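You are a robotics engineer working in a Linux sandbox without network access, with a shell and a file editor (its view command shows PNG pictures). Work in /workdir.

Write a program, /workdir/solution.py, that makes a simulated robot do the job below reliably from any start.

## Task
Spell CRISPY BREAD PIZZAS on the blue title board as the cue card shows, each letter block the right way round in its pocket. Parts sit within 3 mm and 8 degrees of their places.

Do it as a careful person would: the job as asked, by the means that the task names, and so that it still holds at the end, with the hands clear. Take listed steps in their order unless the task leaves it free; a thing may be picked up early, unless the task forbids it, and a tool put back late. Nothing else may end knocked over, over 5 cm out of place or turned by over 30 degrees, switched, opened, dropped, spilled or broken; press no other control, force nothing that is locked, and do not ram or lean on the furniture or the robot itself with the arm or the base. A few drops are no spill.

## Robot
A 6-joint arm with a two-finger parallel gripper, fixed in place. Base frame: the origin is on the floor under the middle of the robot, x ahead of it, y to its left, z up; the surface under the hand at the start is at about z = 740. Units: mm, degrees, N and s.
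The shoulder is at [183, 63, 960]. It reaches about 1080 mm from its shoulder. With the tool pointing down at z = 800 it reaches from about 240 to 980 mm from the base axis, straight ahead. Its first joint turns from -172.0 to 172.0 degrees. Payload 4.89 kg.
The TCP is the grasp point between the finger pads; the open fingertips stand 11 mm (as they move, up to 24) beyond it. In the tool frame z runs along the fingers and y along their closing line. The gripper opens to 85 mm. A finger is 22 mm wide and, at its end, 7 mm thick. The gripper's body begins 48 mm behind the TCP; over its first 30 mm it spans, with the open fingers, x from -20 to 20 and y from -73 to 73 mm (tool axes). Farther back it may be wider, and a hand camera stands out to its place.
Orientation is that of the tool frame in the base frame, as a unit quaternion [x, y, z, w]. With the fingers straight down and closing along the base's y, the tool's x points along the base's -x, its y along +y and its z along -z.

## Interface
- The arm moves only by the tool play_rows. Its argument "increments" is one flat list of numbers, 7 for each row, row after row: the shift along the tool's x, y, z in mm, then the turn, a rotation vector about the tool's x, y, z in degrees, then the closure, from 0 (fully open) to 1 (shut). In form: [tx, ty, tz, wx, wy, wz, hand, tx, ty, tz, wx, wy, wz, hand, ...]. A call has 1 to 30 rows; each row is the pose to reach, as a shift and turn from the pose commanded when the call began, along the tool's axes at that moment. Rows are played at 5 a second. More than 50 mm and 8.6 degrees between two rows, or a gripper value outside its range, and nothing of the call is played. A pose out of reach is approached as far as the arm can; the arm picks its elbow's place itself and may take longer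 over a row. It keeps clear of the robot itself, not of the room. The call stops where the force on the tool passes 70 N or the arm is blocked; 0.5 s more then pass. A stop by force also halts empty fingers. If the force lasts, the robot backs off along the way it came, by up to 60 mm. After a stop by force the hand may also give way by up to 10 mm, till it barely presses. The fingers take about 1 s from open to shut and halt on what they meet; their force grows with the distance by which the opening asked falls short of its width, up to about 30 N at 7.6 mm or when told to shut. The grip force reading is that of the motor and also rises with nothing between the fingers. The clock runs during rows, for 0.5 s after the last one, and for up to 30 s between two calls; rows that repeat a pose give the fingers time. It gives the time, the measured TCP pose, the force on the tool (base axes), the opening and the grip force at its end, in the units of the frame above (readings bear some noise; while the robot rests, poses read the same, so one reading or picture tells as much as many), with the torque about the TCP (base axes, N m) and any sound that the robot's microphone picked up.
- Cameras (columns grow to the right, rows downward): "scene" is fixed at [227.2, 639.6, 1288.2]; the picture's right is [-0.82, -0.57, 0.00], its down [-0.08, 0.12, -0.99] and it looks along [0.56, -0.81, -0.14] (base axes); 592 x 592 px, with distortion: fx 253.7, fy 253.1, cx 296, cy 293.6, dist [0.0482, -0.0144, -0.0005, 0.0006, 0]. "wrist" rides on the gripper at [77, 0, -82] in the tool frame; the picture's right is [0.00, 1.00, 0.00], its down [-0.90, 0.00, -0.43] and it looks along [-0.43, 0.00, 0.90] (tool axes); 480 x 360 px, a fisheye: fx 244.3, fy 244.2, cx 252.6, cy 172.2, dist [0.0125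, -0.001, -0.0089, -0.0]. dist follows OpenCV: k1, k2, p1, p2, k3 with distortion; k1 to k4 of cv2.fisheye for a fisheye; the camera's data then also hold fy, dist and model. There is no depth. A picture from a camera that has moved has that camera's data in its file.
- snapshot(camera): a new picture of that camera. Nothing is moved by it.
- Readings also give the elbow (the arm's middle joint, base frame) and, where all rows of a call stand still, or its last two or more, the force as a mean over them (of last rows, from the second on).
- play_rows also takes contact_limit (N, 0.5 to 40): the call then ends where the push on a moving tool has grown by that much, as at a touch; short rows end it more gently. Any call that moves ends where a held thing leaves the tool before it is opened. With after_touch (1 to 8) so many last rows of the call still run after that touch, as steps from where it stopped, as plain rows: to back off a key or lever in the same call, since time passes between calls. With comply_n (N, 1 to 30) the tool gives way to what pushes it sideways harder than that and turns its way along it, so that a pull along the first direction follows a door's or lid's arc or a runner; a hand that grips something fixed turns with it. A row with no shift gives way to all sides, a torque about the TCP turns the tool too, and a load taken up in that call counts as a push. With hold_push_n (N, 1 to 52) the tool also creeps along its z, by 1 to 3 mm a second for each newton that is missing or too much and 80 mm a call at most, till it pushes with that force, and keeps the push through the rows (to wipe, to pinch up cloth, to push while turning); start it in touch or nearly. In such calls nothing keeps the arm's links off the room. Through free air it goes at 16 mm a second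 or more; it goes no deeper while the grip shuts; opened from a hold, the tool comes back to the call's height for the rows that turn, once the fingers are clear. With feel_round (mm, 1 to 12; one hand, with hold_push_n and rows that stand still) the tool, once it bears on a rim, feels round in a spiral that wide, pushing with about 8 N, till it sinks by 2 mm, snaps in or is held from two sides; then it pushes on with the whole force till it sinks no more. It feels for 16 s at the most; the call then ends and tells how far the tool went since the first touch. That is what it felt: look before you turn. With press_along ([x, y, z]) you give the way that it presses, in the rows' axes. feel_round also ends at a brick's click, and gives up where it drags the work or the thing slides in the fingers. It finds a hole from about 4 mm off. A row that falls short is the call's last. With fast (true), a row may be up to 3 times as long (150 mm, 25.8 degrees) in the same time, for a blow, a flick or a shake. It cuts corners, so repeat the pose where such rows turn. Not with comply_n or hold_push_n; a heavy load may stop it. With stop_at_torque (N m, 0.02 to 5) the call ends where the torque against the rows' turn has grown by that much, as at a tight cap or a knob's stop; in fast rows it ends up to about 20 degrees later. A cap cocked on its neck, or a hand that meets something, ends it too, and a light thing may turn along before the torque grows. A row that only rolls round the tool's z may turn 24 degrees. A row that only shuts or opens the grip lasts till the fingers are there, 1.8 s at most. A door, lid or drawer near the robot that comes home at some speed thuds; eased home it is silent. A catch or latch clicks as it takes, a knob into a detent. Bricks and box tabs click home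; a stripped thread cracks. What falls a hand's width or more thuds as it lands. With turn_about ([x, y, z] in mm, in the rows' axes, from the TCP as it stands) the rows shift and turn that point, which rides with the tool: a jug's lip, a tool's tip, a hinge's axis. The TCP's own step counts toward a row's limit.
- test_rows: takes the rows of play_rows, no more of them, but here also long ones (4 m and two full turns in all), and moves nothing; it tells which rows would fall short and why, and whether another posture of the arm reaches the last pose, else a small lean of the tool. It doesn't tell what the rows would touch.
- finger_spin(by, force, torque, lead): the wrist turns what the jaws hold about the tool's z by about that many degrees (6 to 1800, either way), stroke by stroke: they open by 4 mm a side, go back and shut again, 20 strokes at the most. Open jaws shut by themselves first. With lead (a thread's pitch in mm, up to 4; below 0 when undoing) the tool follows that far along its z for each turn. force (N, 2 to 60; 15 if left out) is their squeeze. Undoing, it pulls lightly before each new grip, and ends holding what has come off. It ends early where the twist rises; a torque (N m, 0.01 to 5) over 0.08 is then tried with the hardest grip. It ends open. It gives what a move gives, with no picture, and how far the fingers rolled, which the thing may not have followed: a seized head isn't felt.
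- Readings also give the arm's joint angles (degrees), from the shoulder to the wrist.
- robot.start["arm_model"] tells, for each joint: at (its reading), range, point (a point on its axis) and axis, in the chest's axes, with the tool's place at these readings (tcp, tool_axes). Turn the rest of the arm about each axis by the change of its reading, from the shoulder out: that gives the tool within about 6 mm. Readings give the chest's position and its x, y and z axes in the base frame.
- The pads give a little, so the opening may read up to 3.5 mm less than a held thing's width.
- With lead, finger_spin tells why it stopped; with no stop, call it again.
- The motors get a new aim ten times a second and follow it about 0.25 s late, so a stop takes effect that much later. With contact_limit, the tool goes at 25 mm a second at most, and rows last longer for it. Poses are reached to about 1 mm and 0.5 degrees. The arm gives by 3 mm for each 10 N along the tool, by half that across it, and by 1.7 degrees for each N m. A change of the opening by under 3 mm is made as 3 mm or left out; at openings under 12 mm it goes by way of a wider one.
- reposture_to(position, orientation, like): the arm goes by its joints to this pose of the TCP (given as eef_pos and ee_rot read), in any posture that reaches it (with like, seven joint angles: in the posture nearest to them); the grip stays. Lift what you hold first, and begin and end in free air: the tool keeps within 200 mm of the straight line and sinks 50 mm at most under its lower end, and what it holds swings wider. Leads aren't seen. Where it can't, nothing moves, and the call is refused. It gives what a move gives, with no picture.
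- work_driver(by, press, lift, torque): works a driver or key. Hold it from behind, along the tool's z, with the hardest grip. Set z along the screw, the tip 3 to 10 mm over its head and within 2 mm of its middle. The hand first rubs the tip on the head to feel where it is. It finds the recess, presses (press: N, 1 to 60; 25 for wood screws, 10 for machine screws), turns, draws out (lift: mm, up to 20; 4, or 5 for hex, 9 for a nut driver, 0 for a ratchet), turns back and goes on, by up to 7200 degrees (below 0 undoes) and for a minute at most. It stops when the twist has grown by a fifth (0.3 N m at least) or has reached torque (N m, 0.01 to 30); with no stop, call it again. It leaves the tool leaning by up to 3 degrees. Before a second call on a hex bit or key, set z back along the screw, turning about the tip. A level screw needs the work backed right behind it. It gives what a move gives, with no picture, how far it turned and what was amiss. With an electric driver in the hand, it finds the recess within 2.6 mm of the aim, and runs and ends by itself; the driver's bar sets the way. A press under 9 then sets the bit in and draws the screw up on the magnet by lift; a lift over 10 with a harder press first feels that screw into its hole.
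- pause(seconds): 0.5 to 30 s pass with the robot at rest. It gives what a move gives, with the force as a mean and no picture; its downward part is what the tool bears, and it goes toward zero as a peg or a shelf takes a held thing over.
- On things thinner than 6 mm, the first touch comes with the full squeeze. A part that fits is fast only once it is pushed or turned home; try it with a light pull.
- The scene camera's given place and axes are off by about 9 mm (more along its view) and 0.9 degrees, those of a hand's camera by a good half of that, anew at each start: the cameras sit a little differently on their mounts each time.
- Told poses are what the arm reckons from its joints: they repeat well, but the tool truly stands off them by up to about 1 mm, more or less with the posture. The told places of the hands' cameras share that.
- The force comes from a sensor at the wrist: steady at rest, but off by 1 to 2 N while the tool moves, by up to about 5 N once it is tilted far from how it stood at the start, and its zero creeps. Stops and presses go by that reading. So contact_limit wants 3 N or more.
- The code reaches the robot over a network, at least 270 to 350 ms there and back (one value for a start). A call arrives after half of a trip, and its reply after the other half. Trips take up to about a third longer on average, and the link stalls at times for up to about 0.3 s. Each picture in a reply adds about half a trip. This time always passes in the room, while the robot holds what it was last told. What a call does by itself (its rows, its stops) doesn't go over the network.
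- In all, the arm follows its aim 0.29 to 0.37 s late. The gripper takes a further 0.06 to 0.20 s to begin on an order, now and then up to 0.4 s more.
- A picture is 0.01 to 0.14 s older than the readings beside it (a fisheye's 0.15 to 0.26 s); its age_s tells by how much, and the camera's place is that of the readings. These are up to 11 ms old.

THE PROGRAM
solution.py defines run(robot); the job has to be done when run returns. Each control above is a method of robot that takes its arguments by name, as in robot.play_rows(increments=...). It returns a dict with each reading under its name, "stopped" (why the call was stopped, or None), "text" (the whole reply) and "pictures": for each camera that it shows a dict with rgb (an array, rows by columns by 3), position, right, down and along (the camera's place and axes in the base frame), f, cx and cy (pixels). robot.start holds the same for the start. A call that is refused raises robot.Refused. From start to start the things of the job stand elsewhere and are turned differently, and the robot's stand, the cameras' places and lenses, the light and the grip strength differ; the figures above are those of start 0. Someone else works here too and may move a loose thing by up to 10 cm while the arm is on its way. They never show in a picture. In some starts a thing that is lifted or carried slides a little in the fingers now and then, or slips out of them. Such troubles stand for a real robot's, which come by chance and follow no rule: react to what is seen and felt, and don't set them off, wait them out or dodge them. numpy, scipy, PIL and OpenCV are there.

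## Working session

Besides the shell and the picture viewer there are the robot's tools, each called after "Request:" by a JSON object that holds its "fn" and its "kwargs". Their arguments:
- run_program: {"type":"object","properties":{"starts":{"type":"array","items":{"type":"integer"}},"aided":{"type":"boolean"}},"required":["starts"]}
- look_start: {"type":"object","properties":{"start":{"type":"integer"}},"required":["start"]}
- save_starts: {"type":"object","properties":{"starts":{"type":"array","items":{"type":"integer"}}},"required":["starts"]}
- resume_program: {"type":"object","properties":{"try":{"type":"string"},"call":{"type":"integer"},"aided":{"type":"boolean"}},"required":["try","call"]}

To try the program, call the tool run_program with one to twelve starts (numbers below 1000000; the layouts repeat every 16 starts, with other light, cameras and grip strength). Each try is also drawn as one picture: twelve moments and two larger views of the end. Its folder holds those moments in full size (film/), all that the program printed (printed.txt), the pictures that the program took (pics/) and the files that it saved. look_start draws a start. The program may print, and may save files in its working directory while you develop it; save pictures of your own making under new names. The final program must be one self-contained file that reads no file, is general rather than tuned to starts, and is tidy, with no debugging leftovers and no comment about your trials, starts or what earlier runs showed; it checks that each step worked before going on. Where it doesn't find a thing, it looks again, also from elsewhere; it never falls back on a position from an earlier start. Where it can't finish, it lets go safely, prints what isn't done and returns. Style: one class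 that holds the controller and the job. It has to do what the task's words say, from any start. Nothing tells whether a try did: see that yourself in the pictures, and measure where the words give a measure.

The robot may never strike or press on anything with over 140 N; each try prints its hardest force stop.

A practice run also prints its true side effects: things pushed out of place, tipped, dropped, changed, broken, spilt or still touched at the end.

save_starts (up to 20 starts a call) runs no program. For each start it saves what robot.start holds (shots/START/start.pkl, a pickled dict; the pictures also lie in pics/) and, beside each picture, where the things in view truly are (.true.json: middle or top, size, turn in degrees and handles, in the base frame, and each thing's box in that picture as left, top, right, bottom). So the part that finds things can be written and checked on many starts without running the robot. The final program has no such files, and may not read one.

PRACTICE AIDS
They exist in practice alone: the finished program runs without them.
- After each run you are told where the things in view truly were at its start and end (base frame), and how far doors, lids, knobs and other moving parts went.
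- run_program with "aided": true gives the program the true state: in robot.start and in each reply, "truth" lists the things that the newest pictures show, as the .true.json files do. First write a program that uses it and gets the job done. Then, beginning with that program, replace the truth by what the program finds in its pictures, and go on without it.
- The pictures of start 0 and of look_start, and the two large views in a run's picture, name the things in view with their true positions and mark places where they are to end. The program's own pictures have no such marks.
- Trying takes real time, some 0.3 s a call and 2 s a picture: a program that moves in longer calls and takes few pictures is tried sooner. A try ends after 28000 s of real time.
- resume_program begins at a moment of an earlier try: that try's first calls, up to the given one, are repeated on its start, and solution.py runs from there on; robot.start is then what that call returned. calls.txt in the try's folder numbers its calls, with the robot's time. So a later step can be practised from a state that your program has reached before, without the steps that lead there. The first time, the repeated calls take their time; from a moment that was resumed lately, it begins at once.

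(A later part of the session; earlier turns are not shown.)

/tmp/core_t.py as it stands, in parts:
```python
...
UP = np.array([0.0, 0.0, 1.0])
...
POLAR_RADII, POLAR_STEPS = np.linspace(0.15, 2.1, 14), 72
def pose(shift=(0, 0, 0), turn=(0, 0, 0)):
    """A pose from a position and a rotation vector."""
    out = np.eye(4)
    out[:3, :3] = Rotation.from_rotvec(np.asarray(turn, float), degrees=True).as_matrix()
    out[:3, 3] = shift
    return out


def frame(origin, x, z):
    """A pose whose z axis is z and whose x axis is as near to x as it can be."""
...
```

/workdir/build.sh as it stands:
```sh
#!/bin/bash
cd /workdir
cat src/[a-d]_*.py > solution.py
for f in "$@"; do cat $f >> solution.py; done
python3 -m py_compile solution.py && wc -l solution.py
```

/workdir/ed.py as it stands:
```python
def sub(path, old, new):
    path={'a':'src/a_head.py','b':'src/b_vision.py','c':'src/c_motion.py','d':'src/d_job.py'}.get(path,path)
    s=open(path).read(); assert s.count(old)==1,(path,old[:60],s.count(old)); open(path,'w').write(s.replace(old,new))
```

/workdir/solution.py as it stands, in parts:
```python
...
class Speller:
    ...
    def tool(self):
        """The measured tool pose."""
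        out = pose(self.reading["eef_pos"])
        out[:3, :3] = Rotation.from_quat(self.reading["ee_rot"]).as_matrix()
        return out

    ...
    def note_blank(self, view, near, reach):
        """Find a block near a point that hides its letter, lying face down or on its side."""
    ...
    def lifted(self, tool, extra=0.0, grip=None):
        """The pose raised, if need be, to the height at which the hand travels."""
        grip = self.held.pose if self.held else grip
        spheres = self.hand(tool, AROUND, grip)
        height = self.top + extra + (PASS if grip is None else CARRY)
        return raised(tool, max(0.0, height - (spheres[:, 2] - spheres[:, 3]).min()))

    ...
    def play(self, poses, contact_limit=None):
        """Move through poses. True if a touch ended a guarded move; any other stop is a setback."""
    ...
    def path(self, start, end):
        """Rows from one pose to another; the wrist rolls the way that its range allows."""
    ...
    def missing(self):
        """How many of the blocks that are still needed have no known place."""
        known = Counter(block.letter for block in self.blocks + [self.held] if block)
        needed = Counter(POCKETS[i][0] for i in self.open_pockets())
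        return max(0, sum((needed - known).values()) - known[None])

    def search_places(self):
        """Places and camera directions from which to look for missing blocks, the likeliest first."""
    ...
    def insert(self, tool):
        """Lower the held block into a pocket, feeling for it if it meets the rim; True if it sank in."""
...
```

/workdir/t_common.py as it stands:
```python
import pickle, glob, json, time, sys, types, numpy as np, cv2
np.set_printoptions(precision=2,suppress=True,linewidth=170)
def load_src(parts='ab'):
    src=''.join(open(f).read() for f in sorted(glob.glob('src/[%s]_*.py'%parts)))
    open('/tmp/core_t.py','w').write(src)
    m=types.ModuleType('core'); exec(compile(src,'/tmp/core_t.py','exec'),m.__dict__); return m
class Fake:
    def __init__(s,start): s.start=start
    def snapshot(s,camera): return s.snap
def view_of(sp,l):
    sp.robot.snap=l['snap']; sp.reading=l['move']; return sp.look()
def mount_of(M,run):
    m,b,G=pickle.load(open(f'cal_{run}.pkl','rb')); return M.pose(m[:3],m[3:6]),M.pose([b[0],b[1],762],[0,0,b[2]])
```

```bash
cd /workdir && cat > /tmp/e.py <<'EOF'
import sys; sys.path.insert(0,'/workdir')
from ed import sub
sub('d', '''        for point, yaw in self.search_places():
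            try:''', '''        for count, (point, yaw) in enumerate(self.search_places(), 1):
            try:''')
sub('d', '''            for view in views[::-1] if len(views) == 3 else views[3:][-1:]:
                if self.missing() and self.lost is not None:
                    self.note_blank(view, view.tool[:3, 3], 130)
''', '''            # A lost block's letter is sought from three sides before it is taken to be hidden.
            while count >= 3 and views and self.lost is not None and self.missing():
                view = views.pop()
                self.note_blank(view, view.tool[:3, 3], 130)
''')
sub('a', '''letter's height, measured in the fingers above its pocket and lowered in under a force guard.
Blocks that lie out of reach, askew or on the wrong face are first set down on a free spot.
''', '''letter's height, measured in the fingers above its pocket and lowered in under a force guard;
if it meets the rim, it feels its way in. Blocks that lie askew, on the wrong face or where no
grip can seat them are first set down on a free spot. At the end every pocket is checked.
''')
sub('c', '''        poses = self.path(self.aim, self.lifted(self.aim))
        self.play(poses)
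''', '''        self.play(self.path(self.aim, self.lifted(self.aim)))
''')
EOF
python3 /tmp/e.py && ./build.sh && cat > /tmp/unused.py <<'EOF'
import ast,re,collections
src=open('/workdir/solution.py').read()
t=ast.parse(src)
names=collections.Counter()
for n in ast.walk(t):
    if isinstance(n,ast.Name) and isinstance(n.ctx,ast.Load): names[n.id]+=1
    if isinstance(n,ast.Attribute) and isinstance(n.ctx,ast.Load): names[n.attr]+=1
for n in ast.walk(t):
    if isinstance(n,ast.FunctionDef) and not names[n.name]: print('unused def',n.name)
    if isinstance(n,ast.Name) and isinstance(n.ctx,ast.Store) and not names[n.id]: print('unused name',n.id,n.lineno)
    if isinstance(n,ast.Attribute) and isinstance(n.ctx,ast.Store) and not names[n.attr]: print('unused attr',n.attr,n.lineno)
    if isinstance(n,(ast.Import,ast.ImportFrom)):
        for a in n.names:
            if not names[a.asname or a.name]: print('unused import',a.name)
    if isinstance(n,ast.keyword) and n.arg and not names[n.arg]: print('kw never read',n.arg,n.value.lineno)
    if isinstance(n,ast.FunctionDef):
        loads={m.id for m in ast.walk(n) if isinstance(m,ast.Name) and isinstance(m.ctx,ast.Load)}
        for m in ast.walk(n):
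            if isinstance(m,ast.Name) and isinstance(m.ctx,ast.Store) and m.id not in loads and m.id!='_': print('local unused',n.name,m.id)
        for a in n.args.args:
            if a.arg not in loads and a.arg!='self': print('arg unused',n.name,a.arg)
print(max(len(l) for l in src.splitlines()), [i+1 for i,l in enumerate(src.splitlines()) if len(l)>112])
EOF
python3 /tmp/unused.py; cat dev_drop.py; cat dev_tail.py
```

```text
1393 solution.py
unused def __init__
kw never read endpoint 200
unused name _ 226
kw never read interpolation 256
unused name _ 353
unused name _ 1028
unused name _ 1227
unused name _ 1245
unused name _ 1271
unused name _ 1333
kw never read keepdims 352
unused name _ 419
unused name _ 478
kw never read key 478
kw never read key 481
kw never read default 481
unused name _ 543
kw never read key 633
kw never read key 636
kw never read default 636
kw never read key 907
kw never read increments 930
kw never read hold_push_n 930
kw never read press_along 931
unused name _ 1058
kw never read key 1156
kw never read key 1315
kw never read keepdims 144
kw never read weights 203
unused name _ 470
unused name _ 476
unused name _ 476
kw never read key 516
kw never read reverse 516
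kw never read key 528
kw never read key 725
kw never read key 757
kw never read increments 858
kw never read default 903
kw never read key 942
kw never read loss 1004
kw never read f_scale 1004
kw never read key 1014
kw never read key 1131
kw never read repeat 168
kw never read nan 189
kw never read args 527
kw never read loss 527
115 [631]


_hover0 = Speller.hover; _drops = [0]
def _hover(self):
    index, tool = self.choose_pocket()
    if index is not None and _drops[0] < 9 and _rng.random() < 0.42:
        _drops[0] += 1
        poses = self.path(self.aim, self.lifted(tool))
        if poses:
            d = np.array([self.board_distance(p[:3, 3]) for p in poses])
            k = _rng.choice(len(poses), p=(w := np.where(d < 15, 2.5, 1.0)) / w.sum())
            where = pose([*_rng.uniform(-12, 12, 2), 0]) @ poses[k]
            if self.reaches(where):
                self.travel(where); _log('DROP', self.held.letter, where[:3, 3], between(self.board, where)[:2])
                self.held, self.lost = None, where[:3, 3]; self.set_gap(AROUND)
                raise RuntimeError('dropped on purpose')
    return _hover0(self)
Speller.hover = _hover
def DEV(sp):
    global _rng
    _rng = np.random.default_rng(int(abs(sp.reading['eef_pos'][0]) * 10)); sp.run()


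# ---- development wrapper
import pickle as _pk, time as _tm, functools as _ft
_LOG = open('log.txt', 'w'); _REC = []; _depth = [0]
np.set_printoptions(precision=1, suppress=True, linewidth=200)
def _log(*a): print('  ' * _depth[0], *a, file=_LOG, flush=True)
def _fmt(v):
    if isinstance(v, np.ndarray) and v.shape == (4, 4): return 'P(%s y%.1f t%.1f)' % (v[:3, 3], heading(v[:3, 0]), min(tilt(v[:3, 2]), 999))
    if isinstance(v, SimpleNamespace):
        if hasattr(v, 'rgb'): return 'view(board=%s held=%s seated=%s loose=%s)' % (v.shows_board, v.shows_held, sorted(v.seated), ''.join(b.letter for b in v.loose)) if hasattr(v, 'loose') else 'view'
        if hasattr(v, 'letter'): return '%s:%s' % (v.letter, _fmt(v.pose))
        if hasattr(v, 'pitch'): return 'grip(side %d pitch %d gap %d z %.1f room %.1f)' % (v.side, v.pitch, v.gap, norm(v.grip[:3, 3]), v.room)
        return 'ns'
    if isinstance(v, (tuple, list)): return '(' + ', '.join(map(_fmt, v[:4])) + ')'
    return '%.1f' % v if isinstance(v, float) else str(v)
def _wrap(name):
    f = getattr(Speller, name)
    @_ft.wraps(f)
    def g(self, *a, **k):
        big = name in _BIG
        if big: _log('>', name, _fmt(a))
        _depth[0] += big
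        try: r = f(self, *a, **k)
        except BaseException as e:
            _depth[0] -= big; _log('!', name, repr(e)); raise
        _depth[0] -= big
        x = ''
        if name == 'observe':
            x = 'pic %d call %d' % (self.robot.pics, len(_REC))
            if self.held: x += ' held %s %s' % (self.held.letter, between(pose([0, 0, 23], [0, 180, 0]) @ pose(turn=UP * 180 * (self.held.pose[1, 1] < 0)), self.held.pose))
            if r.shows_board: x += ' board ' + _fmt(self.board)
        if name == 'adjust_mount': x = '%s %s' % (between(np.eye(4), self.mount), _fmt(self.board))
        if name == 'touch_board': x = 'top %.2f' % self.top
        if name == 'fit_card': x = _fmt(self.card)
        if name == 'descend': x = 'err %s F %s' % (self.tool()[:3, 3] - a[0][:3, 3], self.reading['ft_force'])
        if not big or r is not None: _log(name, '->', _fmt(r), x)
        return r
    setattr(Speller, name, g)
_BIG = 'find_board calibrate search pick deliver set_down check_pocket inspect'.split()
for _n in _BIG + 'observe adjust_mount touch_board fit_card descend note_blank look_closely plan_grip release'.split(): _wrap(_n)
class _Rec:
    def __init__(s, r): s.r = r; s.start = r.start; s.Refused = r.Refused; s.pics = 0
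    def play_rows(s, **k):
        o = s.r.play_rows(**k); s.text = o['text']; _REC.append(('play', k, {a: b for a, b in o.items() if a not in ('pictures', 'text')}))
        if o['stopped'] and 'as much as was asked' not in o['stopped'] and 'it sank' not in o['stopped']: _log('STOP', len(_REC), o['stopped'], o['eef_pos'], o['ft_force'], o['finger_gap'])
        return o
    def snapshot(s, **k):
        o = s.r.snapshot(**k); s.pics += 1; p = dict(o['pictures']['wrist']); p.pop('rgb')
        _REC.append(('snap', s.pics, dict(pictures=dict(wrist=p), truth=o.get('truth')))); return o
def run(robot):
    t = _tm.process_time(); sp = Speller(_Rec(robot))
    try: DEV(sp)
    finally:
        _log('cpu', round(_tm.process_time() - t), 'sim', sp.reading['time_s'], 'calls', len(_REC), 'pics', sp.robot.pics)
        _pk.dump(({k: v for k, v in robot.start.items() if k != 'pictures'}, _REC), open('rec.pkl', 'wb'))
def DEV(sp): sp.run()
_f0 = Speller.feel_round
def _feel(self):
    a = self.tool(); _f0(self); _log('FEEL', between(a, self.tool())[:3], str(self.reading['stopped'])[17:40])
Speller.feel_round = _feel
```

```bash
cd /workdir && cat > /tmp/e.py <<'EOF'
import sys; sys.path.insert(0,'/workdir')
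from ed import sub
sub('b', '''                    face = frame(middle, plane[:3, 0], normal) @ pose(turn=UP * match.argmax() * 360 / POLAR_STEPS)
''', '''                    turn = match.argmax() * 360 / POLAR_STEPS
                    face = frame(middle, plane[:3, 0], normal) @ pose(turn=UP * turn)
''')
EOF
python3 /tmp/e.py && ./build.sh dev_tail.py dev_drop.py
```

```text
1476 solution.py
```

Request:
{"fn": "run_program", "kwargs": {"starts": [28,37], "aided": true}}

```text
start 28: the program ran to its end; ended at 5889 s after 2895 calls; force stops 0; side effects: none; picture: runs/012_start28/film.png
truly, at the start (base frame, mm): blue title board middle [641.0, -63.0, 751.0], turned -93.0 degrees; letter c block middle [671.0, 193.0, 753.0], turned -170.0 degrees; letter r block middle [582.0, -413.0, 753.0], turned -171.0 degrees; letter i block middle [732.0, 226.0, 753.0], turned -97.0 degrees; letter s block middle [572.0, -294.0, 753.0], turned -165.0 degrees; letter p block middle [518.0, -390.0, 753.0], turned -93.0 degrees; letter y block middle [696.0, -284.0, 753.0], turned -177.0 degrees; letter b block middle [609.0, 161.0, 753.0], turned -92.0 degrees; letter r block middle [608.0, 225.0, 753.0], turned -11.0 degrees; letter e block middle [795.0, 194.0, 753.0], turned 172.0 degrees; letter a block middle [636.0, -317.0, 753.0], turned -81.0 degrees; letter d block middle [671.0, 133.0, 753.0], turned -88.0 degrees; letter p block middle [670.0, 253.0, 753.0], turned -79.0 degrees; letter i block middle [705.0, -403.0, 753.0], turned -2.0 degrees; letter z block middle [513.0, -326.0, 753.0], turned -165.0 degrees; letter z block middle [733.0, 162.0, 753.0], turned 5.0 degrees
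truly, at the end (base frame, mm): blue title board middle [641.0, -65.0, 751.0], turned -92.0 degrees; letter c block middle [685.0, 28.0, 765.0], turned -92.0 degrees; letter r block middle [626.0, -27.0, 765.0], turned -92.0 degrees; letter i block middle [681.0, -48.0, 765.0], turned -92.0 degrees; letter s block middle [679.0, -86.0, 765.0], turned -92.0 degrees; letter p block middle [573.0, 33.0, 765.0], turned -91.0 degrees; letter y block middle [676.0, -162.0, 765.0], turned -92.0 degrees; letter b block middle [629.0, 85.0, 757.0], turned 104.0 degrees; letter r block middle [683.0, -11.0, 765.0], turned -92.0 degrees; letter e block middle [625.0, -65.0, 765.0], turned -92.0 degrees; letter a block middle [623.0, -103.0, 765.0], turned -92.0 degrees; letter d block middle [621.0, -140.0, 765.0], turned -92.0 degrees; letter p block middle [678.0, -124.0, 765.0], turned -92.0 degrees; letter i block middle [571.0, -5.0, 765.0], turned -93.0 degrees; letter z block middle [568.0, -82.0, 765.0], turned -92.0 degrees; letter z block middle [570.0, -43.0, 765.0], turned -92.0 degrees
Setback: dropped on purpose
Setback: dropped on purpose
Setback: dropped on purpose
Setback: dropped on purpose
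Setback: dropped on purpose
Setback: dropped on purpose
Setback: dropped on purpose
Setback: dropped on purpose
Setback: dropped on purpose
Not done: B (pocket 7)

start 37: the program ran to its end; ended at 1174 s after 566 calls; force stops 0; side effects: none; picture: runs/012_start37/film.png
truly, at the start (base frame, mm): blue title board middle [761.0, -119.0, 751.0], turned -96.0 degrees; letter c block middle [758.0, 153.0, 753.0], turned -172.0 degrees; letter r block middle [667.0, -473.0, 753.0], turned 161.0 degrees; letter i block middle [821.0, 183.0, 753.0], turned -100.0 degrees; letter s block middle [714.0, -363.0, 753.0], turned 168.0 degrees; letter p block middle [621.0, -423.0, 753.0], turned -121.0 degrees; letter y block middle [828.0, -411.0, 753.0], turned 156.0 degrees; letter b block middle [694.0, 123.0, 753.0], turned -94.0 degrees; letter r block middle [697.0, 187.0, 753.0], turned -13.0 degrees; letter e block middle [881.0, 149.0, 753.0], turned 169.0 degrees; letter a block middle [760.0, -413.0, 753.0], turned -108.0 degrees; letter d block middle [755.0, 93.0, 753.0], turned -91.0 degrees; letter p block middle [760.0, 213.0, 753.0], turned -81.0 degrees; letter i block middle [781.0, -522.0, 753.0], turned -30.0 degrees; letter z block middle [646.0, -364.0, 753.0], turned 167.0 degrees; letter z block middle [818.0, 119.0, 753.0], turned 3.0 degrees
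truly, at the end (base frame, mm): blue title board middle [757.0, -120.0, 751.0], turned -95.0 degrees; letter c block middle [805.0, -30.0, 765.0], turned -95.0 degrees; letter r block middle [744.0, -81.0, 765.0], turned -94.0 degrees; letter i block middle [798.0, -105.0, 765.0], turned -95.0 degrees; letter s block middle [795.0, -143.0, 765.0], turned -95.0 degrees; letter p block middle [792.0, -180.0, 765.0], turned -95.0 degrees; letter y block middle [788.0, -218.0, 765.0], turned -95.0 degrees; letter b block middle [747.0, -44.0, 765.0], turned -95.0 degrees; letter r block middle [802.0, -67.0, 765.0], turned -95.0 degrees; letter e block middle [741.0, -118.0, 765.0], turned -95.0 degrees; letter a block middle [737.0, -157.0, 765.0], turned -94.0 degrees; letter d block middle [734.0, -195.0, 765.0], turned -95.0 degrees; letter p block middle [693.0, -19.0, 765.0], turned -94.0 degrees; letter i block middle [690.0, -57.0, 765.0], turned -95.0 degrees; letter z block middle [683.0, -133.0, 765.0], turned -95.0 degrees; letter z block middle [687.0, -95.0, 765.0], turned -95.0 degrees
Setback: dropped on purpose
Setback: dropped on purpose
Setback: dropped on purpose
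Setback: dropped on purpose
Setback: dropped on purpose
Setback: dropped on purpose
Setback: dropped on purpose
Setback: dropped on purpose
Setback: dropped on purpose
The title is laid.
```

View /workdir/runs/012_start28/film.png

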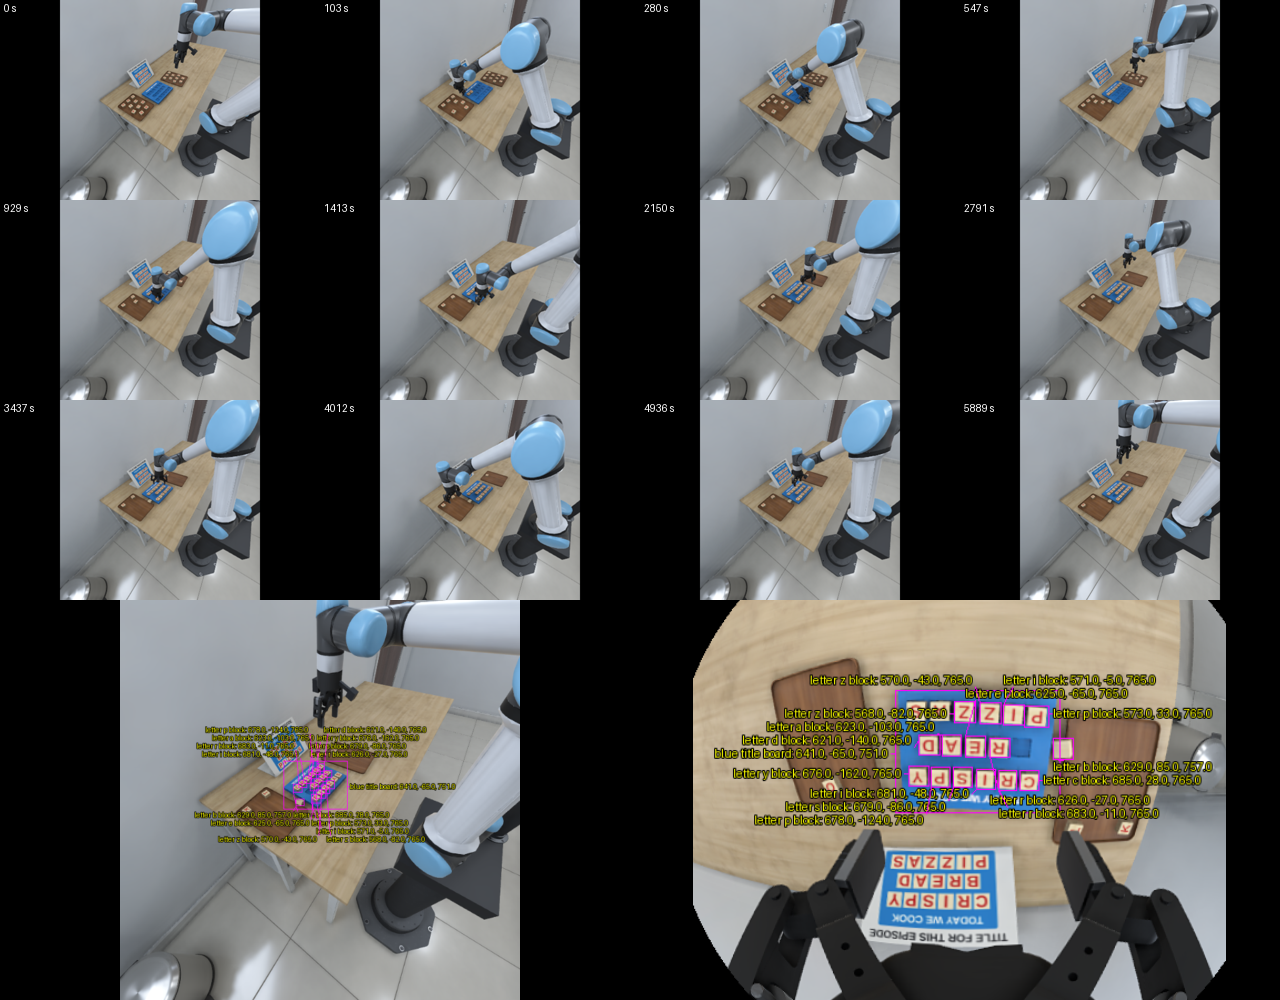

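```bash
cd /workdir && wc -l runs/012_start28/log.txt && grep -n "DROP\|note_blank -> None:\|^cpu" runs/012_start28/log.txt | head -50; cat lg2.py
```

```text
3055 runs/012_start28/log.txt
43:   DROP I [717.   84.7 817.4] [-151.4   68.8]
49:   note_blank -> None:P([692.5  79.3 754.7] y-177.9 t90.1) 
54:   note_blank -> None:P([692.4  79.6 755.3] y-177.7 t90.3) 
66:   note_blank -> None:P([511.9 125.4 754.8] y-92.3 t90.4) 
82:   DROP I [586.7  48.5 817.8] [-108.9  -59.5]
94:   DROP I [601.5  39.4 817.7] [-100.6  -44.4]
106:   DROP I [651.3   4.4 816.9] [-68.1   7.1]
118:   DROP I [656.2 -19.4 817.8] [-44.5  13.2]
124:   note_blank -> None:P([638.5  -9.3 776. ] y-77.5 t90.1) 
179:   DROP Y [ 684.6 -284.   817. ] [218.4  54.4]
202:   DROP B [610.6  56.8 817.8] [-118.4  -36.1]
299:   DROP R [ 618.9 -136.   817.8] [ 73.7 -18.4]
307:   note_blank -> None:P([681.4 -47.1 765.9] y-3.0 t179.5) 
321:   DROP R [610.5 -64.3 817.2] [  2.5 -30.3]
528:   note_blank -> None:P([568.9 -42.2 768.1] y178.2 t179.6) 
579:   note_blank -> None:P([624.4 -65.1 765.8] y-91.2 t179.5) 
592:   note_blank -> None:P([ 565.2 -119.4  765.6] y178.4 t179.7) 
603:   note_blank -> None:P([569.9 -42.6 766.2] y87.6 t179.5) 
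654:   note_blank -> None:P([624.7 -65.  765.8] y-1.8 t179.5) 
665:   note_blank -> None:P([569.4 -42.1 767. ] y177.3 t179.9) 
716:   note_blank -> None:P([624.8 -64.9 765.3] y-1.0 t179.4) 
729:   note_blank -> None:P([570.7  -5.1 765.3] y-2.9 t179.6) 
816:   note_blank -> None:P([624.3 -65.2 766. ] y-91.6 t179.7) 
847:   note_blank -> None:P([570.6  -6.1 767. ] y-2.3 t179.1) 
862:   note_blank -> None:P([570.9  -5.4 766. ] y-2.4 t179.3) 
913:   note_blank -> None:P([624.6 -65.  765.4] y-1.7 t179.4) 
924:   note_blank -> None:P([569.4 -42.4 767.3] y177.4 t179.9) 
935:   note_blank -> None:P([570.8  -5.5 766.1] y-2.7 t179.6) 
986:   note_blank -> None:P([569.5 -42.9 766.7] y-2.4 t179.2) 
997:   note_blank -> None:P([571.   -5.4 766. ] y-2.8 t179.7) 
1028:   note_blank -> None:P([569.6 -42.6 765.9] y-2.4 t179.5) 
1039:   note_blank -> None:P([570.7  -5.2 765.9] y-2.9 t179.6) 
1090:   note_blank -> None:P([624.5 -65.3 765.7] y-1.4 t179.5) 
1103:   note_blank -> None:P([ 565.4 -119.2  765.8] y178.1 t179.7) 
1116:   note_blank -> None:P([624.7 -64.6 765.7] y-1.4 t179.6) 
1182:   note_blank -> None:P([573.   32.3 766.8] y-1.7 t179.6) 
1248:   note_blank -> None:P([570.9  -5.5 766.5] y87.4 t179.7) 
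1289:   note_blank -> None:P([628.4  81.8 752.7] y14.1 t179.9) 
1380:   note_blank -> None:P([570.5  -6.6 767.2] y-2.7 t179.4) 
1421:   note_blank -> None:P([628.3  81.7 753. ] y-76.0 t179.9) 
1512:   note_blank -> None:P([570.6  -5.9 767.1] y87.1 t179.5) 
1551:   note_blank -> None:P([569.5 -42.4 766.7] y-2.2 t179.9) 
1564:   note_blank -> None:P([624.3 -65.  765.3] y-1.8 t179.6) 
1603:   note_blank -> None:P([569.6 -42.7 766.5] y-2.2 t179.9) 
1614:   note_blank -> None:P([570.8  -5.4 766. ] y-2.8 t179.7) 
1645:   note_blank -> None:P([570.8  -5.4 766.2] y-2.1 t179.5) 
1732:   note_blank -> None:P([571.   -6.4 767.1] y86.9 t179.4) 
1783:   note_blank -> None:P([624.7 -65.  765.2] y-1.4 t179.5) 
1796:   note_blank -> None:P([570.9  -5.  765.3] y-2.0 t179.3) 
1862:   note_blank -> None:P([571.   -5.5 767.7] y-2.7 t179.9) 
"""Very compact log: one token per step."""
import sys,re
for d in sys.argv[1:]:
    print('=====',d); out=''; n=0
    for l in open(f'runs/{d}/log.txt'):
        l=l.strip()
        if m:=re.match(r'> pick \((\w+):P\(\[\s*(\S+)\s+(\S+)\s+(\S+)\s*\] y\S+ t(\S+?)\)',l):
            plain=abs(float(m[4])-753)<1 and float(m[5])<1
            out+=' '+m[1]+('' if plain else '(%.0f,%.0f,%.0f t%.0f)'%tuple(map(float,m.group(2,3,4,5))))
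        elif l.startswith('FEEL'): out+='~' if 'sank' in l else '~!'+l[-24:]
        elif l.startswith('DROP'): out+='\n'+re.sub(r'\s+',' ',l)
        elif l.startswith('STOP'): out+=' ['+l[:60]+']'
        elif l.startswith('> search'): out+=' search'
        elif l.startswith('search ->'): out+='=%s'%l[10]
        elif l.startswith('> set_down'): out+=' down'
        elif l.startswith('> find_board'): out+=' FB'
        elif l.startswith('> check_pocket'): out+=' c'
        elif l.startswith('> inspect'): out+=' INSPECT'
        elif l.startswith('note_blank'): out+='b' if l.endswith('None') else 'B'
        elif l.startswith('look_closely -> None') and 'P(' not in l: out+='?'
        elif l.startswith('!') and 'purpose' not in l: out+=' '+l[:70]
        elif m:=re.match(r'observe.*pic (\d+)',l):
            n=int(m[1]); out+='.' if n%10 else '.%d'%n
        elif l.startswith('cpu'): out+='\n'+l
    print(out)
```

```bash
cd /workdir && python3 lg2.py 012_start28 | cut -c1-2500 | head -30; sed -n 200,298p runs/012_start28/log.txt | cut -c1-190 | head -100
```

```text
===== 012_start28
 FB search..10.=T C... R... I.
DROP I [717. 84.7 817.4] [-151.4 68.8] search..20.B=T None(692,79,755 t90).B down. None(512,126,755 t90).B down. None(494,108,749 t0).
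DROP I [586.7 48.5 817.8] [-108.9 -59.5] search.=T I(591,39,770 t0).
DROP I [601.5 39.4 817.7] [-100.6 -44.4] search.=T I(602,48,770 t0).30
DROP I [651.3 4.4 816.9] [-68.1 7.1] search.=T I(632,-1,777 t5).
DROP I [656.2 -19.4 817.8] [-44.5 13.2] search...B=T None(638,-9,776 t90). down... I(476,-12,745 t0).40.. S... P... Y.
DROP Y [ 684.6 -284. 817. ] [218.4 54.4] search.50=T Y... B.
DROP B [610.6 56.8 817.8] [-118.4 -36.1] search...bbb.b.60.b.b.b.b.b.b.b.b.b.70b.b.b.b.b.b.b.b..b.80b.b.b.b.b.b.b.b.b..90b.b.b.b.b.b.b.b.b.b=F R.100
DROP R [ 618.9 -136. 817.8] [ 73.7 -18.4] search...bbB=T None(681,-47,766 t180).b? R(612,-142,770 t0).
DROP R [610.5 -64.3 817.2] [ 2.5 -30.3] search...bbb.b..b.b.b.b.b.b.b.b.120b.b.b.b.b.b.b.b.b..130b.b.b.b.b.b.b.b.b.b.140.b.b.b.b.b.b.b.b.b.150b=F R(610,-65,770 t0)... E... A... D.160.~. P... I..~. Z..170~. Z... A... S...180 search...B=T None(569,-42,768 t180).b? search...bbb.b.190.b.b.b.b.b.b.b.b.b.200b.b.b.b.b.b.b.B=T None(624,-65,766 t180).b? search..210.bbB=T None(565,-119,766 t180).b? search...B=T None(570,-43,766 t180).b? search...bbb.220b..b.b.b.b.b.b.b.230b.b.b.b.b.b.b.b.b.B=T None(625,-65,766 t180).240b? search...B=T None(569,-42,767 t180).b? search...bbb.b.250.b.b.b.b.b.b.b.b.b.260b.b.b.b.b.b.b.B=T None(625,-65,765 t179).b? search..270.bbB=T None(571,-5,765 t180).b? search...bbb.b..b.280b.b.b.b.b.b.b.b.b.b.290b.b.b.b.b.b..b.b.b.300b.b.b.b.b.b.b..b.b.310b.b.b.b.B=T None(624,-65,766 t180).b? search...bbb.b..b.b.b.b.b.b.B=T None(571,-6,767 t179).b? search.330..bbb.B=T None(571,-5,766 t179).b? search...bbb.b.340.b.b.b.b.b.b.b.b.b.350b.b.b.b.b.b.b.B=T None(625,-65,765 t179).b? search..360.B=T None(569,-42,767 t180).b? search...B=T None(571,-6,766 t180).b? search...bbb.370b..b.b.b.b.b.b.b.380b.b.b.b.b.b.b.b.b.B=T None(570,-43,767 t179).390b? search...B=T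 None(571,-5,766 t180).b? search...bbb.b.400.b.b.b.b.b.b.B=T None(570,-43,766 t180).b? search..410.B=T None(571,-5,766 t180).b? search...bbb.b..b.420b.b.b.b.b.b.b.b.b.b.430b.b.b.b.b.B=T None(624,-65,766 t180).b? search...bbB=T None(565,-119,766 t180).440b? search...bbB=T None(625,-65,766 t180).b? search...bbb.b.450.b.b.b.b.b.b.b.b.b.460b.b.b.b.b.b.b.b..b.470b.b.b.b.b.B=T None(573,32,767 t180).b? search...bbb.480b..b.b.b.b.b.b.b.490b.b.b.b.b.b.b.b.b.b.500.b.b.b.b.b.b.B=T None(571,-6,766 t180).b? search..510.bbb.b..b.b.b.b.b.520b.b.b.b.b.b.B=T None(628,82,753 t180).b.b.b? search.530..bbb.b..b.b.b.b.540b.b.b.b.b.b.b.b.b.b.550b.b.b..b.b.b.b.b.b.560b.b.b.b..b.b.b.b.b.570b.B=T None(570,-7,767 t179).b? search...bbb.b..b.580b.b.b.b.b.b.b.b.b.b.590B=T None(628,82,753 t180).b.b.b? search...bbb.b..600b.b.b.b.b.b.b.b.b.b.610b.b.b.b.b.b.b..b.b.620b.b.b.b.b.b.b.b..b.630b.b.b.b.b.B=T None(571,-6,767 t180).b? search...bbb.640b..b.b.b.b.b.b.b.650b.b.b.B=T None(570,-42,767 t180).b? search...bbB=T None(624,-65,765 t180).b? search..660.bbb.b..b.b.b.b.b.670b.b.b.b.b.B=T None(570,-43,766 t180).b? search...B=T None(571,-5,766 t180).680b? search...bbb.b..b.b.b.690b.b.b.B=T None(571,-5,766 t180).b? search...bbb.b.700.b.b.b.b.b.b.b.b.b.710b.b.b.b.b.b.b.b..b.720b.b.b.b.b.b.b.b.b..730b.b.b.b.b.b.B=T None(571,-6,767 t179).b? search.
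cpu 465 sim 5889.2 calls 2895 pics 1353
   descend -> None err [ 0.6 -0.1  0.2] F [0.2, -0.6, 0.6]
 > deliver ()
   DROP B [610.6  56.8 817.8] [-118.4  -36.1]
 ! deliver RuntimeError('dropped on purpose')
 > search ()
   observe -> view(board=True held=False seated=[] loose=D) pic 55 call 210 board P([640.9 -63.2 761.3] y-92.8 t0.0)
   observe -> view(board=True held=False seated=[] loose=D) pic 56 call 213 board P([640.9 -63.2 761.3] y-92.8 t0.0)
   observe -> view(board=True held=False seated=[] loose=DZ) pic 57 call 215 board P([640.9 -63.2 761.3] y-92.8 t0.0)
   note_blank -> None 
   note_blank -> None 
   note_blank -> None 
   observe -> view(board=True held=False seated=[] loose=) pic 58 call 217 board P([640.9 -63.2 761.3] y-92.8 t0.0)
   note_blank -> None 
   fit_card -> True P([ 888.3 -137.4  822.3] y-87.9 t60.0)
   observe -> view(board=True held=False seated=[] loose=) pic 60 call 220 board P([640.9 -63.2 761.3] y-92.8 t0.0)
   observe -> view(board=False held=False seated=[] loose=DZEK) pic 61 call 222
   note_blank -> None 
   observe -> view(board=False held=False seated=[] loose=ZPARASOI) pic 62 call 224
   note_blank -> None 
   observe -> view(board=False held=False seated=[] loose=ZEKT) pic 63 call 226
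   note_blank -> None 
   observe -> view(board=False held=False seated=[] loose=ASOI) pic 64 call 228
   note_blank -> None 
   observe -> view(board=False held=False seated=[] loose=ZPR) pic 65 call 230
   note_blank -> None 
   observe -> view(board=False held=False seated=[] loose=D) pic 66 call 232
   note_blank -> None 
   observe -> view(board=False held=False seated=[] loose=RASAOI) pic 67 call 234
   note_blank -> None 
   observe -> view(board=False held=False seated=[] loose=ZPA) pic 68 call 236
   note_blank -> None 
   observe -> view(board=True held=False seated=[] loose=) pic 69 call 238 board P([640.9 -63.2 761.3] y-92.8 t0.0)
   note_blank -> None 
   observe -> view(board=False held=False seated=[] loose=DZKET) pic 70 call 240
   note_blank -> None 
   observe -> view(board=True held=False seated=[] loose=) pic 71 call 242 board P([640.9 -63.2 761.3] y-92.8 t0.0)
   note_blank -> None 
   observe -> view(board=True held=False seated=[] loose=DZET) pic 72 call 244 board P([640.9 -63.2 761.3] y-92.8 t0.0)
   note_blank -> None 
   observe -> view(board=False held=False seated=[] loose=DZKTE) pic 73 call 246
   note_blank -> None 
   observe -> view(board=False held=False seated=[] loose=) pic 74 call 248
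   note_blank -> None 
   observe -> view(board=False held=False seated=[] loose=) pic 75 call 250
   note_blank -> None 
   observe -> view(board=True held=False seated=[] loose=) pic 76 call 252 board P([640.9 -63.2 761.3] y-92.8 t0.0)
   note_blank -> None 
   observe -> view(board=True held=False seated=[] loose=) pic 77 call 254 board P([640.9 -63.2 761.3] y-92.8 t0.0)
   note_blank -> None 
   observe -> view(board=False held=False seated=[] loose=) pic 78 call 256
   observe -> view(board=False held=False seated=[] loose=DZE) pic 79 call 258
   note_blank -> None 
   observe -> view(board=False held=False seated=[] loose=ZPAARSOI) pic 80 call 260
   note_blank -> None 
   observe -> view(board=False held=False seated=[] loose=DKZET) pic 81 call 262
   note_blank -> None 
   observe -> view(board=False held=False seated=[] loose=PAARSOI) pic 82 call 264
   note_blank -> None 
   observe -> view(board=False held=False seated=[] loose=ZPAAR) pic 83 call 266
   note_blank -> None 
   observe -> view(board=False held=False seated=[] loose=D) pic 84 call 268
   note_blank -> None 
   observe -> view(board=False held=False seated=[] loose=ZPA) pic 85 call 270
   note_blank -> None 
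   observe -> view(board=False held=False seated=[] loose=KZE) pic 86 call 272
   note_blank -> None 
   observe -> view(board=False held=False seated=[] loose=RSOI) pic 87 call 274
   note_blank -> None 
   observe -> view(board=True held=False seated=[] loose=) pic 88 call 276 board P([640.9 -63.2 761.3] y-92.8 t0.0)
   note_blank -> None 
   observe -> view(board=False held=False seated=[] loose=) pic 89 call 278
   observe -> view(board=False held=False seated=[] loose=DZTK) pic 90 call 280
   note_blank -> None 
   observe -> view(board=False held=False seated=[] loose=PRZASAIO) pic 91 call 282
   note_blank -> None 
   observe -> view(board=False held=False seated=[] loose=ZTEK) pic 92 call 284
   note_blank -> None 
   observe -> view(board=False held=False seated=[] loose=PRZAS) pic 93 call 286
   note_blank -> None 
   observe -> view(board=False held=False seated=[] loose=ZASIAO) pic 94 call 288
   note_blank -> None 
   observe -> view(board=False held=False seated=[] loose=PZRA) pic 95 call 290
   note_blank -> None 
   observe -> view(board=False held=False seated=[] loose=D) pic 96 call 292
   note_blank -> None 
   observe -> view(board=True held=False seated=[] loose=) pic 97 call 294 board P([640.9 -63.2 761.3] y-92.8 t0.0)
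   note_blank -> None 
   observe -> view(board=False held=False seated=[] loose=ZTEK) pic 98 call 296
   note_blank -> None 
   observe -> view(board=False held=False seated=[] loose=D) pic 99 call 298
   note_blank -> None 
 search -> False 
 plan_grip -> grip(side 180 pitch 0 gap 44 z 23.0 room 10.1) 
 > pick (R:P([ 583.  -413.7  752.3] y-171.6 t0.0), grip(side 180 pitch 0 gap 44 z 23.0 room 10.1))
   observe -> view(board=False held=False seated=[] loose=PZRAI) pic 100 call 300
   look_closely -> R:P([ 582.7 -413.2  752.3] y-171.9 t0.0) 
   plan_grip -> grip(side 180 pitch 0 gap 44 z 23.0 room 10.1) 
   descend -> None err [0.9 0.  0.2] F [-0.1, -0.7, 0.3]
 > deliver ()
```

```bash
cd /workdir && sed -n 1285,1300p runs/012_start28/log.txt | cut -c1-190; cat crop.py; cat t16.py; cat replay.py; python3 lg2.py 012_start37 | cut -c1-1500
```

```text
   note_blank -> None 
   observe -> view(board=True held=False seated=[] loose=) pic 525 call 1226 board P([640.4 -65.4 761.3] y-92.4 t0.0)
   note_blank -> None 
   observe -> view(board=True held=False seated=[] loose=T) pic 526 call 1228 board P([640.4 -65.4 761.3] y-92.4 t0.0)
   note_blank -> None:P([628.4  81.8 752.7] y14.1 t179.9) 
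 search -> True 
 plan_grip -> grip(side 90 pitch 140 gap 44 z 23.0 room 2.9) 
 > pick (None:P([628.4  81.8 752.7] y14.1 t179.9), grip(side 90 pitch 140 gap 44 z 23.0 room 2.9))
   observe -> view(board=True held=False seated=[0, 1, 11, 12, 13] loose=T) pic 527 call 1230 board P([640.4 -65.4 761.3] y-92.4 t0.0)
   note_blank -> None 
   observe -> view(board=True held=False seated=[0, 1, 2, 7] loose=T) pic 528 call 1232 board P([640.4 -65.4 761.3] y-92.4 t0.0)
   note_blank -> None 
   observe -> view(board=True held=False seated=[7, 11] loose=) pic 529 call 1234 board P([640.4 -65.4 761.3] y-92.4 t0.0)
   note_blank -> None 
   look_closely -> None 
 > search ()
import sys,glob,os,cv2,numpy as np, replay
run=sys.argv[1]; F=replay.pics_of(run); ims=[]
for n in map(int,sys.argv[2:]):
    im=cv2.imread(F[n-1])[70:290,130:370]; im=cv2.resize(im,None,fx=1.6,fy=1.6,interpolation=cv2.INTER_CUBIC); cv2.putText(im,str(n),(4,22),0,.8,(255,0,0),2); ims.append(im)
while len(ims)%4: ims.append(0*ims[0])
cv2.imwrite('m.png',np.vstack([np.hstack(ims[i:i+4]) for i in range(0,len(ims),4)]))
from t_common import *
import replay, types, copy
M=load_src('abcd')
def direct(run,n,top=762):
    start,rec=pickle.load(open(f'runs/{run}/rec.pkl','rb')); F=replay.pics_of(run)
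    i=next(i for i,r in enumerate(rec) if r[0]=='snap' and r[1]==n); last=[r for r in rec[:i] if r[0]=='play'][-1][2]
    log=open(f'runs/{run}/log.txt').read()
    import re; m=re.findall(r'adjust_mount -> True \[(.*?)\] P\(\[(.*?)\] y(\S+)',log)[-1]; x=np.array(m[0].split(),float); b=np.array(m[1].split(),float)
    class R:
        start=last; Refused=KeyError
        def snapshot(s,**k): return dict(pictures=dict(wrist=dict(rec[i][2]['pictures']['wrist'],rgb=cv2.imread(F[n-1])[...,::-1])))
    sp=M.Speller(R()); sp.mount=M.pose(x[:3],x[3:]); sp.top=b[2]; sp.board=M.pose(b,[0,0,float(m[2])]); return sp
if __name__=='__main__':
  for n in (64,66,70,74,22,26,33,37,39):
    sp=direct('011_start28',n); v=sp.look(); b=sp.note_blank(v,v.tool[:3,3],25)
    print(n,None if b is None else (b.pose[:3,3],M.tilt(b.pose[:3,2]).round(),'toward camera %.2f'%np.dot(b.pose[:3,2],M.unit(v.camera[:3,3]-b.pose[:3,3]))))
"""Replays a try with the program that made it and stores the controller's state before each picture."""
import pickle, sys, os, re, glob, copy, types, numpy as np, cv2
def pics_of(run): return sorted(glob.glob(f'/workdir/runs/{run}/pics/*_wrist.png'),key=lambda f:int(os.path.basename(f).split('_')[0]))[1:]
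KEYS='reading aim gap mount top board card wood filled blocks held lost'.split()
def states(run):
    f=f'/workdir/runs/{run}/states.pkl'
    if os.path.exists(f): return pickle.load(open(f,'rb'))
    start,rec=pickle.load(open(f'/workdir/runs/{run}/rec.pkl','rb')); files=pics_of(run)
    src=open(f'/workdir/runs/{run}/solution.py').read(); src=src.split('# ---- development wrapper')[0]
    M=types.ModuleType('m'); exec(compile(src,'old','exec'),M.__dict__); out={}
    class R:
        Refused=KeyError; i=0
        def play_rows(s,**k):
            r=rec[s.i]; s.i+=1; assert r[0]=='play',s.i; return r[2]
        def snapshot(s,**k):
            r=rec[s.i]; s.i+=1; assert r[0]=='snap' and r[1]<130,s.i
            out[r[1]]=dict(state=copy.deepcopy({k:getattr(sp,k) for k in KEYS}),shot=r[2]['pictures']['wrist'],file=files[r[1]-1],call=s.i,truth=r[2].get('truth'),next=[x[2] for x in rec[s.i:s.i+3] if x[0]=='play'])
            return dict(pictures=dict(wrist=dict(r[2]['pictures']['wrist'],rgb=cv2.imread(files[r[1]-1])[...,::-1])))
    r=R(); r.start=start; sp=M.Speller(r)
    try: sp.run()
    except (AssertionError,IndexError) as e: print('replay diverged',run,e)
    pickle.dump(out,open(f,'wb')); return out
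def at(M,S,n,sp=None):
    e=S[n]
    class R:
        start=e['state']['reading']; Refused=KeyError
        def snapshot(s,**k): return dict(pictures=dict(wrist=dict(e['shot'],rgb=cv2.imread(e['file'])[...,::-1])))
    if sp is None: sp=M.Speller(R())
    sp.robot=R()
    for k,v in copy.deepcopy(e['state']).items(): setattr(sp,k,v)
    return sp
if __name__=='__main__':
    for run in sys.argv[1:]: print(run,len(states(run)))
===== 012_start37
 FB search..10.=T C.
DROP C [810.7 -39. 818.7] [-85.3 41. ] search...B=T None(810,-25,774 t90). down. C(608,24,747 t0).
DROP C [705. -0.4 818.1] [-113.4 -68. ] search.=T C(706,-1,771 t0).20.. R.
DROP R [714.6 149.6 816.9] [-263.7 -73. ] search.=T R. down. R(614,228,747 t0)..~. I.30
DROP I [ 791. -112.7 818.7] [-10.7 30.7] search.=T I(782,-103,771 t0).
DROP I [ 779.6 -113.5 818.6] [-8.9 19.4] search.=T I(780,-113,771 t0)... S.
DROP S [ 760.7 -235.1 817.9] [113.9 11.9] search.=T S(763,-237,771 t0).
DROP S [ 787.3 -131.4 818.8] [ 8.3 28.8] search.40..B=T None(790,-147,779 t89).b.b.b? search...bbb.B=T None(790,-148,778 t89).50b.b.b? search...bbb.B=T None(791,-148,777 t89).b.b.b? search.60..bbB=T None(791,-148,777 t90).b.b.b? search...bbb.B=T None(790,-148,777 t89).70b.b.b? search...bbb.B=T None(791,-148,777 t89).b.b.b? search.80..=T S(791,-150,774 t82)...? search...bB=T None(791,-148,776 t90).b.90b.b? search...bbb.B=T None(791,-148,777 t89).b.b.b? search..100.bbb.B=T None(791,-148,777 t89).b.b.b? search...bbB=T None(791,-147,777 t89).b.110b.b? search...bbb.B=T None(791,-148,777 t89).b.b.b? search..120.bbB=T None(791,-147,777 t90).b.b.b? search...bbb.B=T None(791,-148,777 t89).b.130b.b? search...=T S(791,-150,775 t82). down. S(584,-150,756 t90). down. S(578,-198,749 t0).
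DROP S [ 686. -175.9 818.8] [ 62. -68.] search.140=T S(687,-177,771 t0)... P.
DROP P [ 778.3 -198.6 818.6] [76. 26.1] search.=T P(779,-199,771 t0)..~. Y..150~. B... R... E..~.160 A... D... P... I.170.. Z... Z... A..180. S... INSPECT c. c. c. c.
cpu 44 sim 1173.9 calls 566 pics 188
```

```bash
cd /workdir && python3 crop.py 012_start28 55 56 57 526 527 528 529 530 && cp m.png m1.png && python3 crop.py 012_start37 40 41 42 43 44 45 46 47 && python3 -c "
import cv2,numpy as np
cv2.imwrite('m.png',np.vstack([cv2.imread('m1.png'),cv2.imread('m.png')]))"
```

```text
(no output)
```

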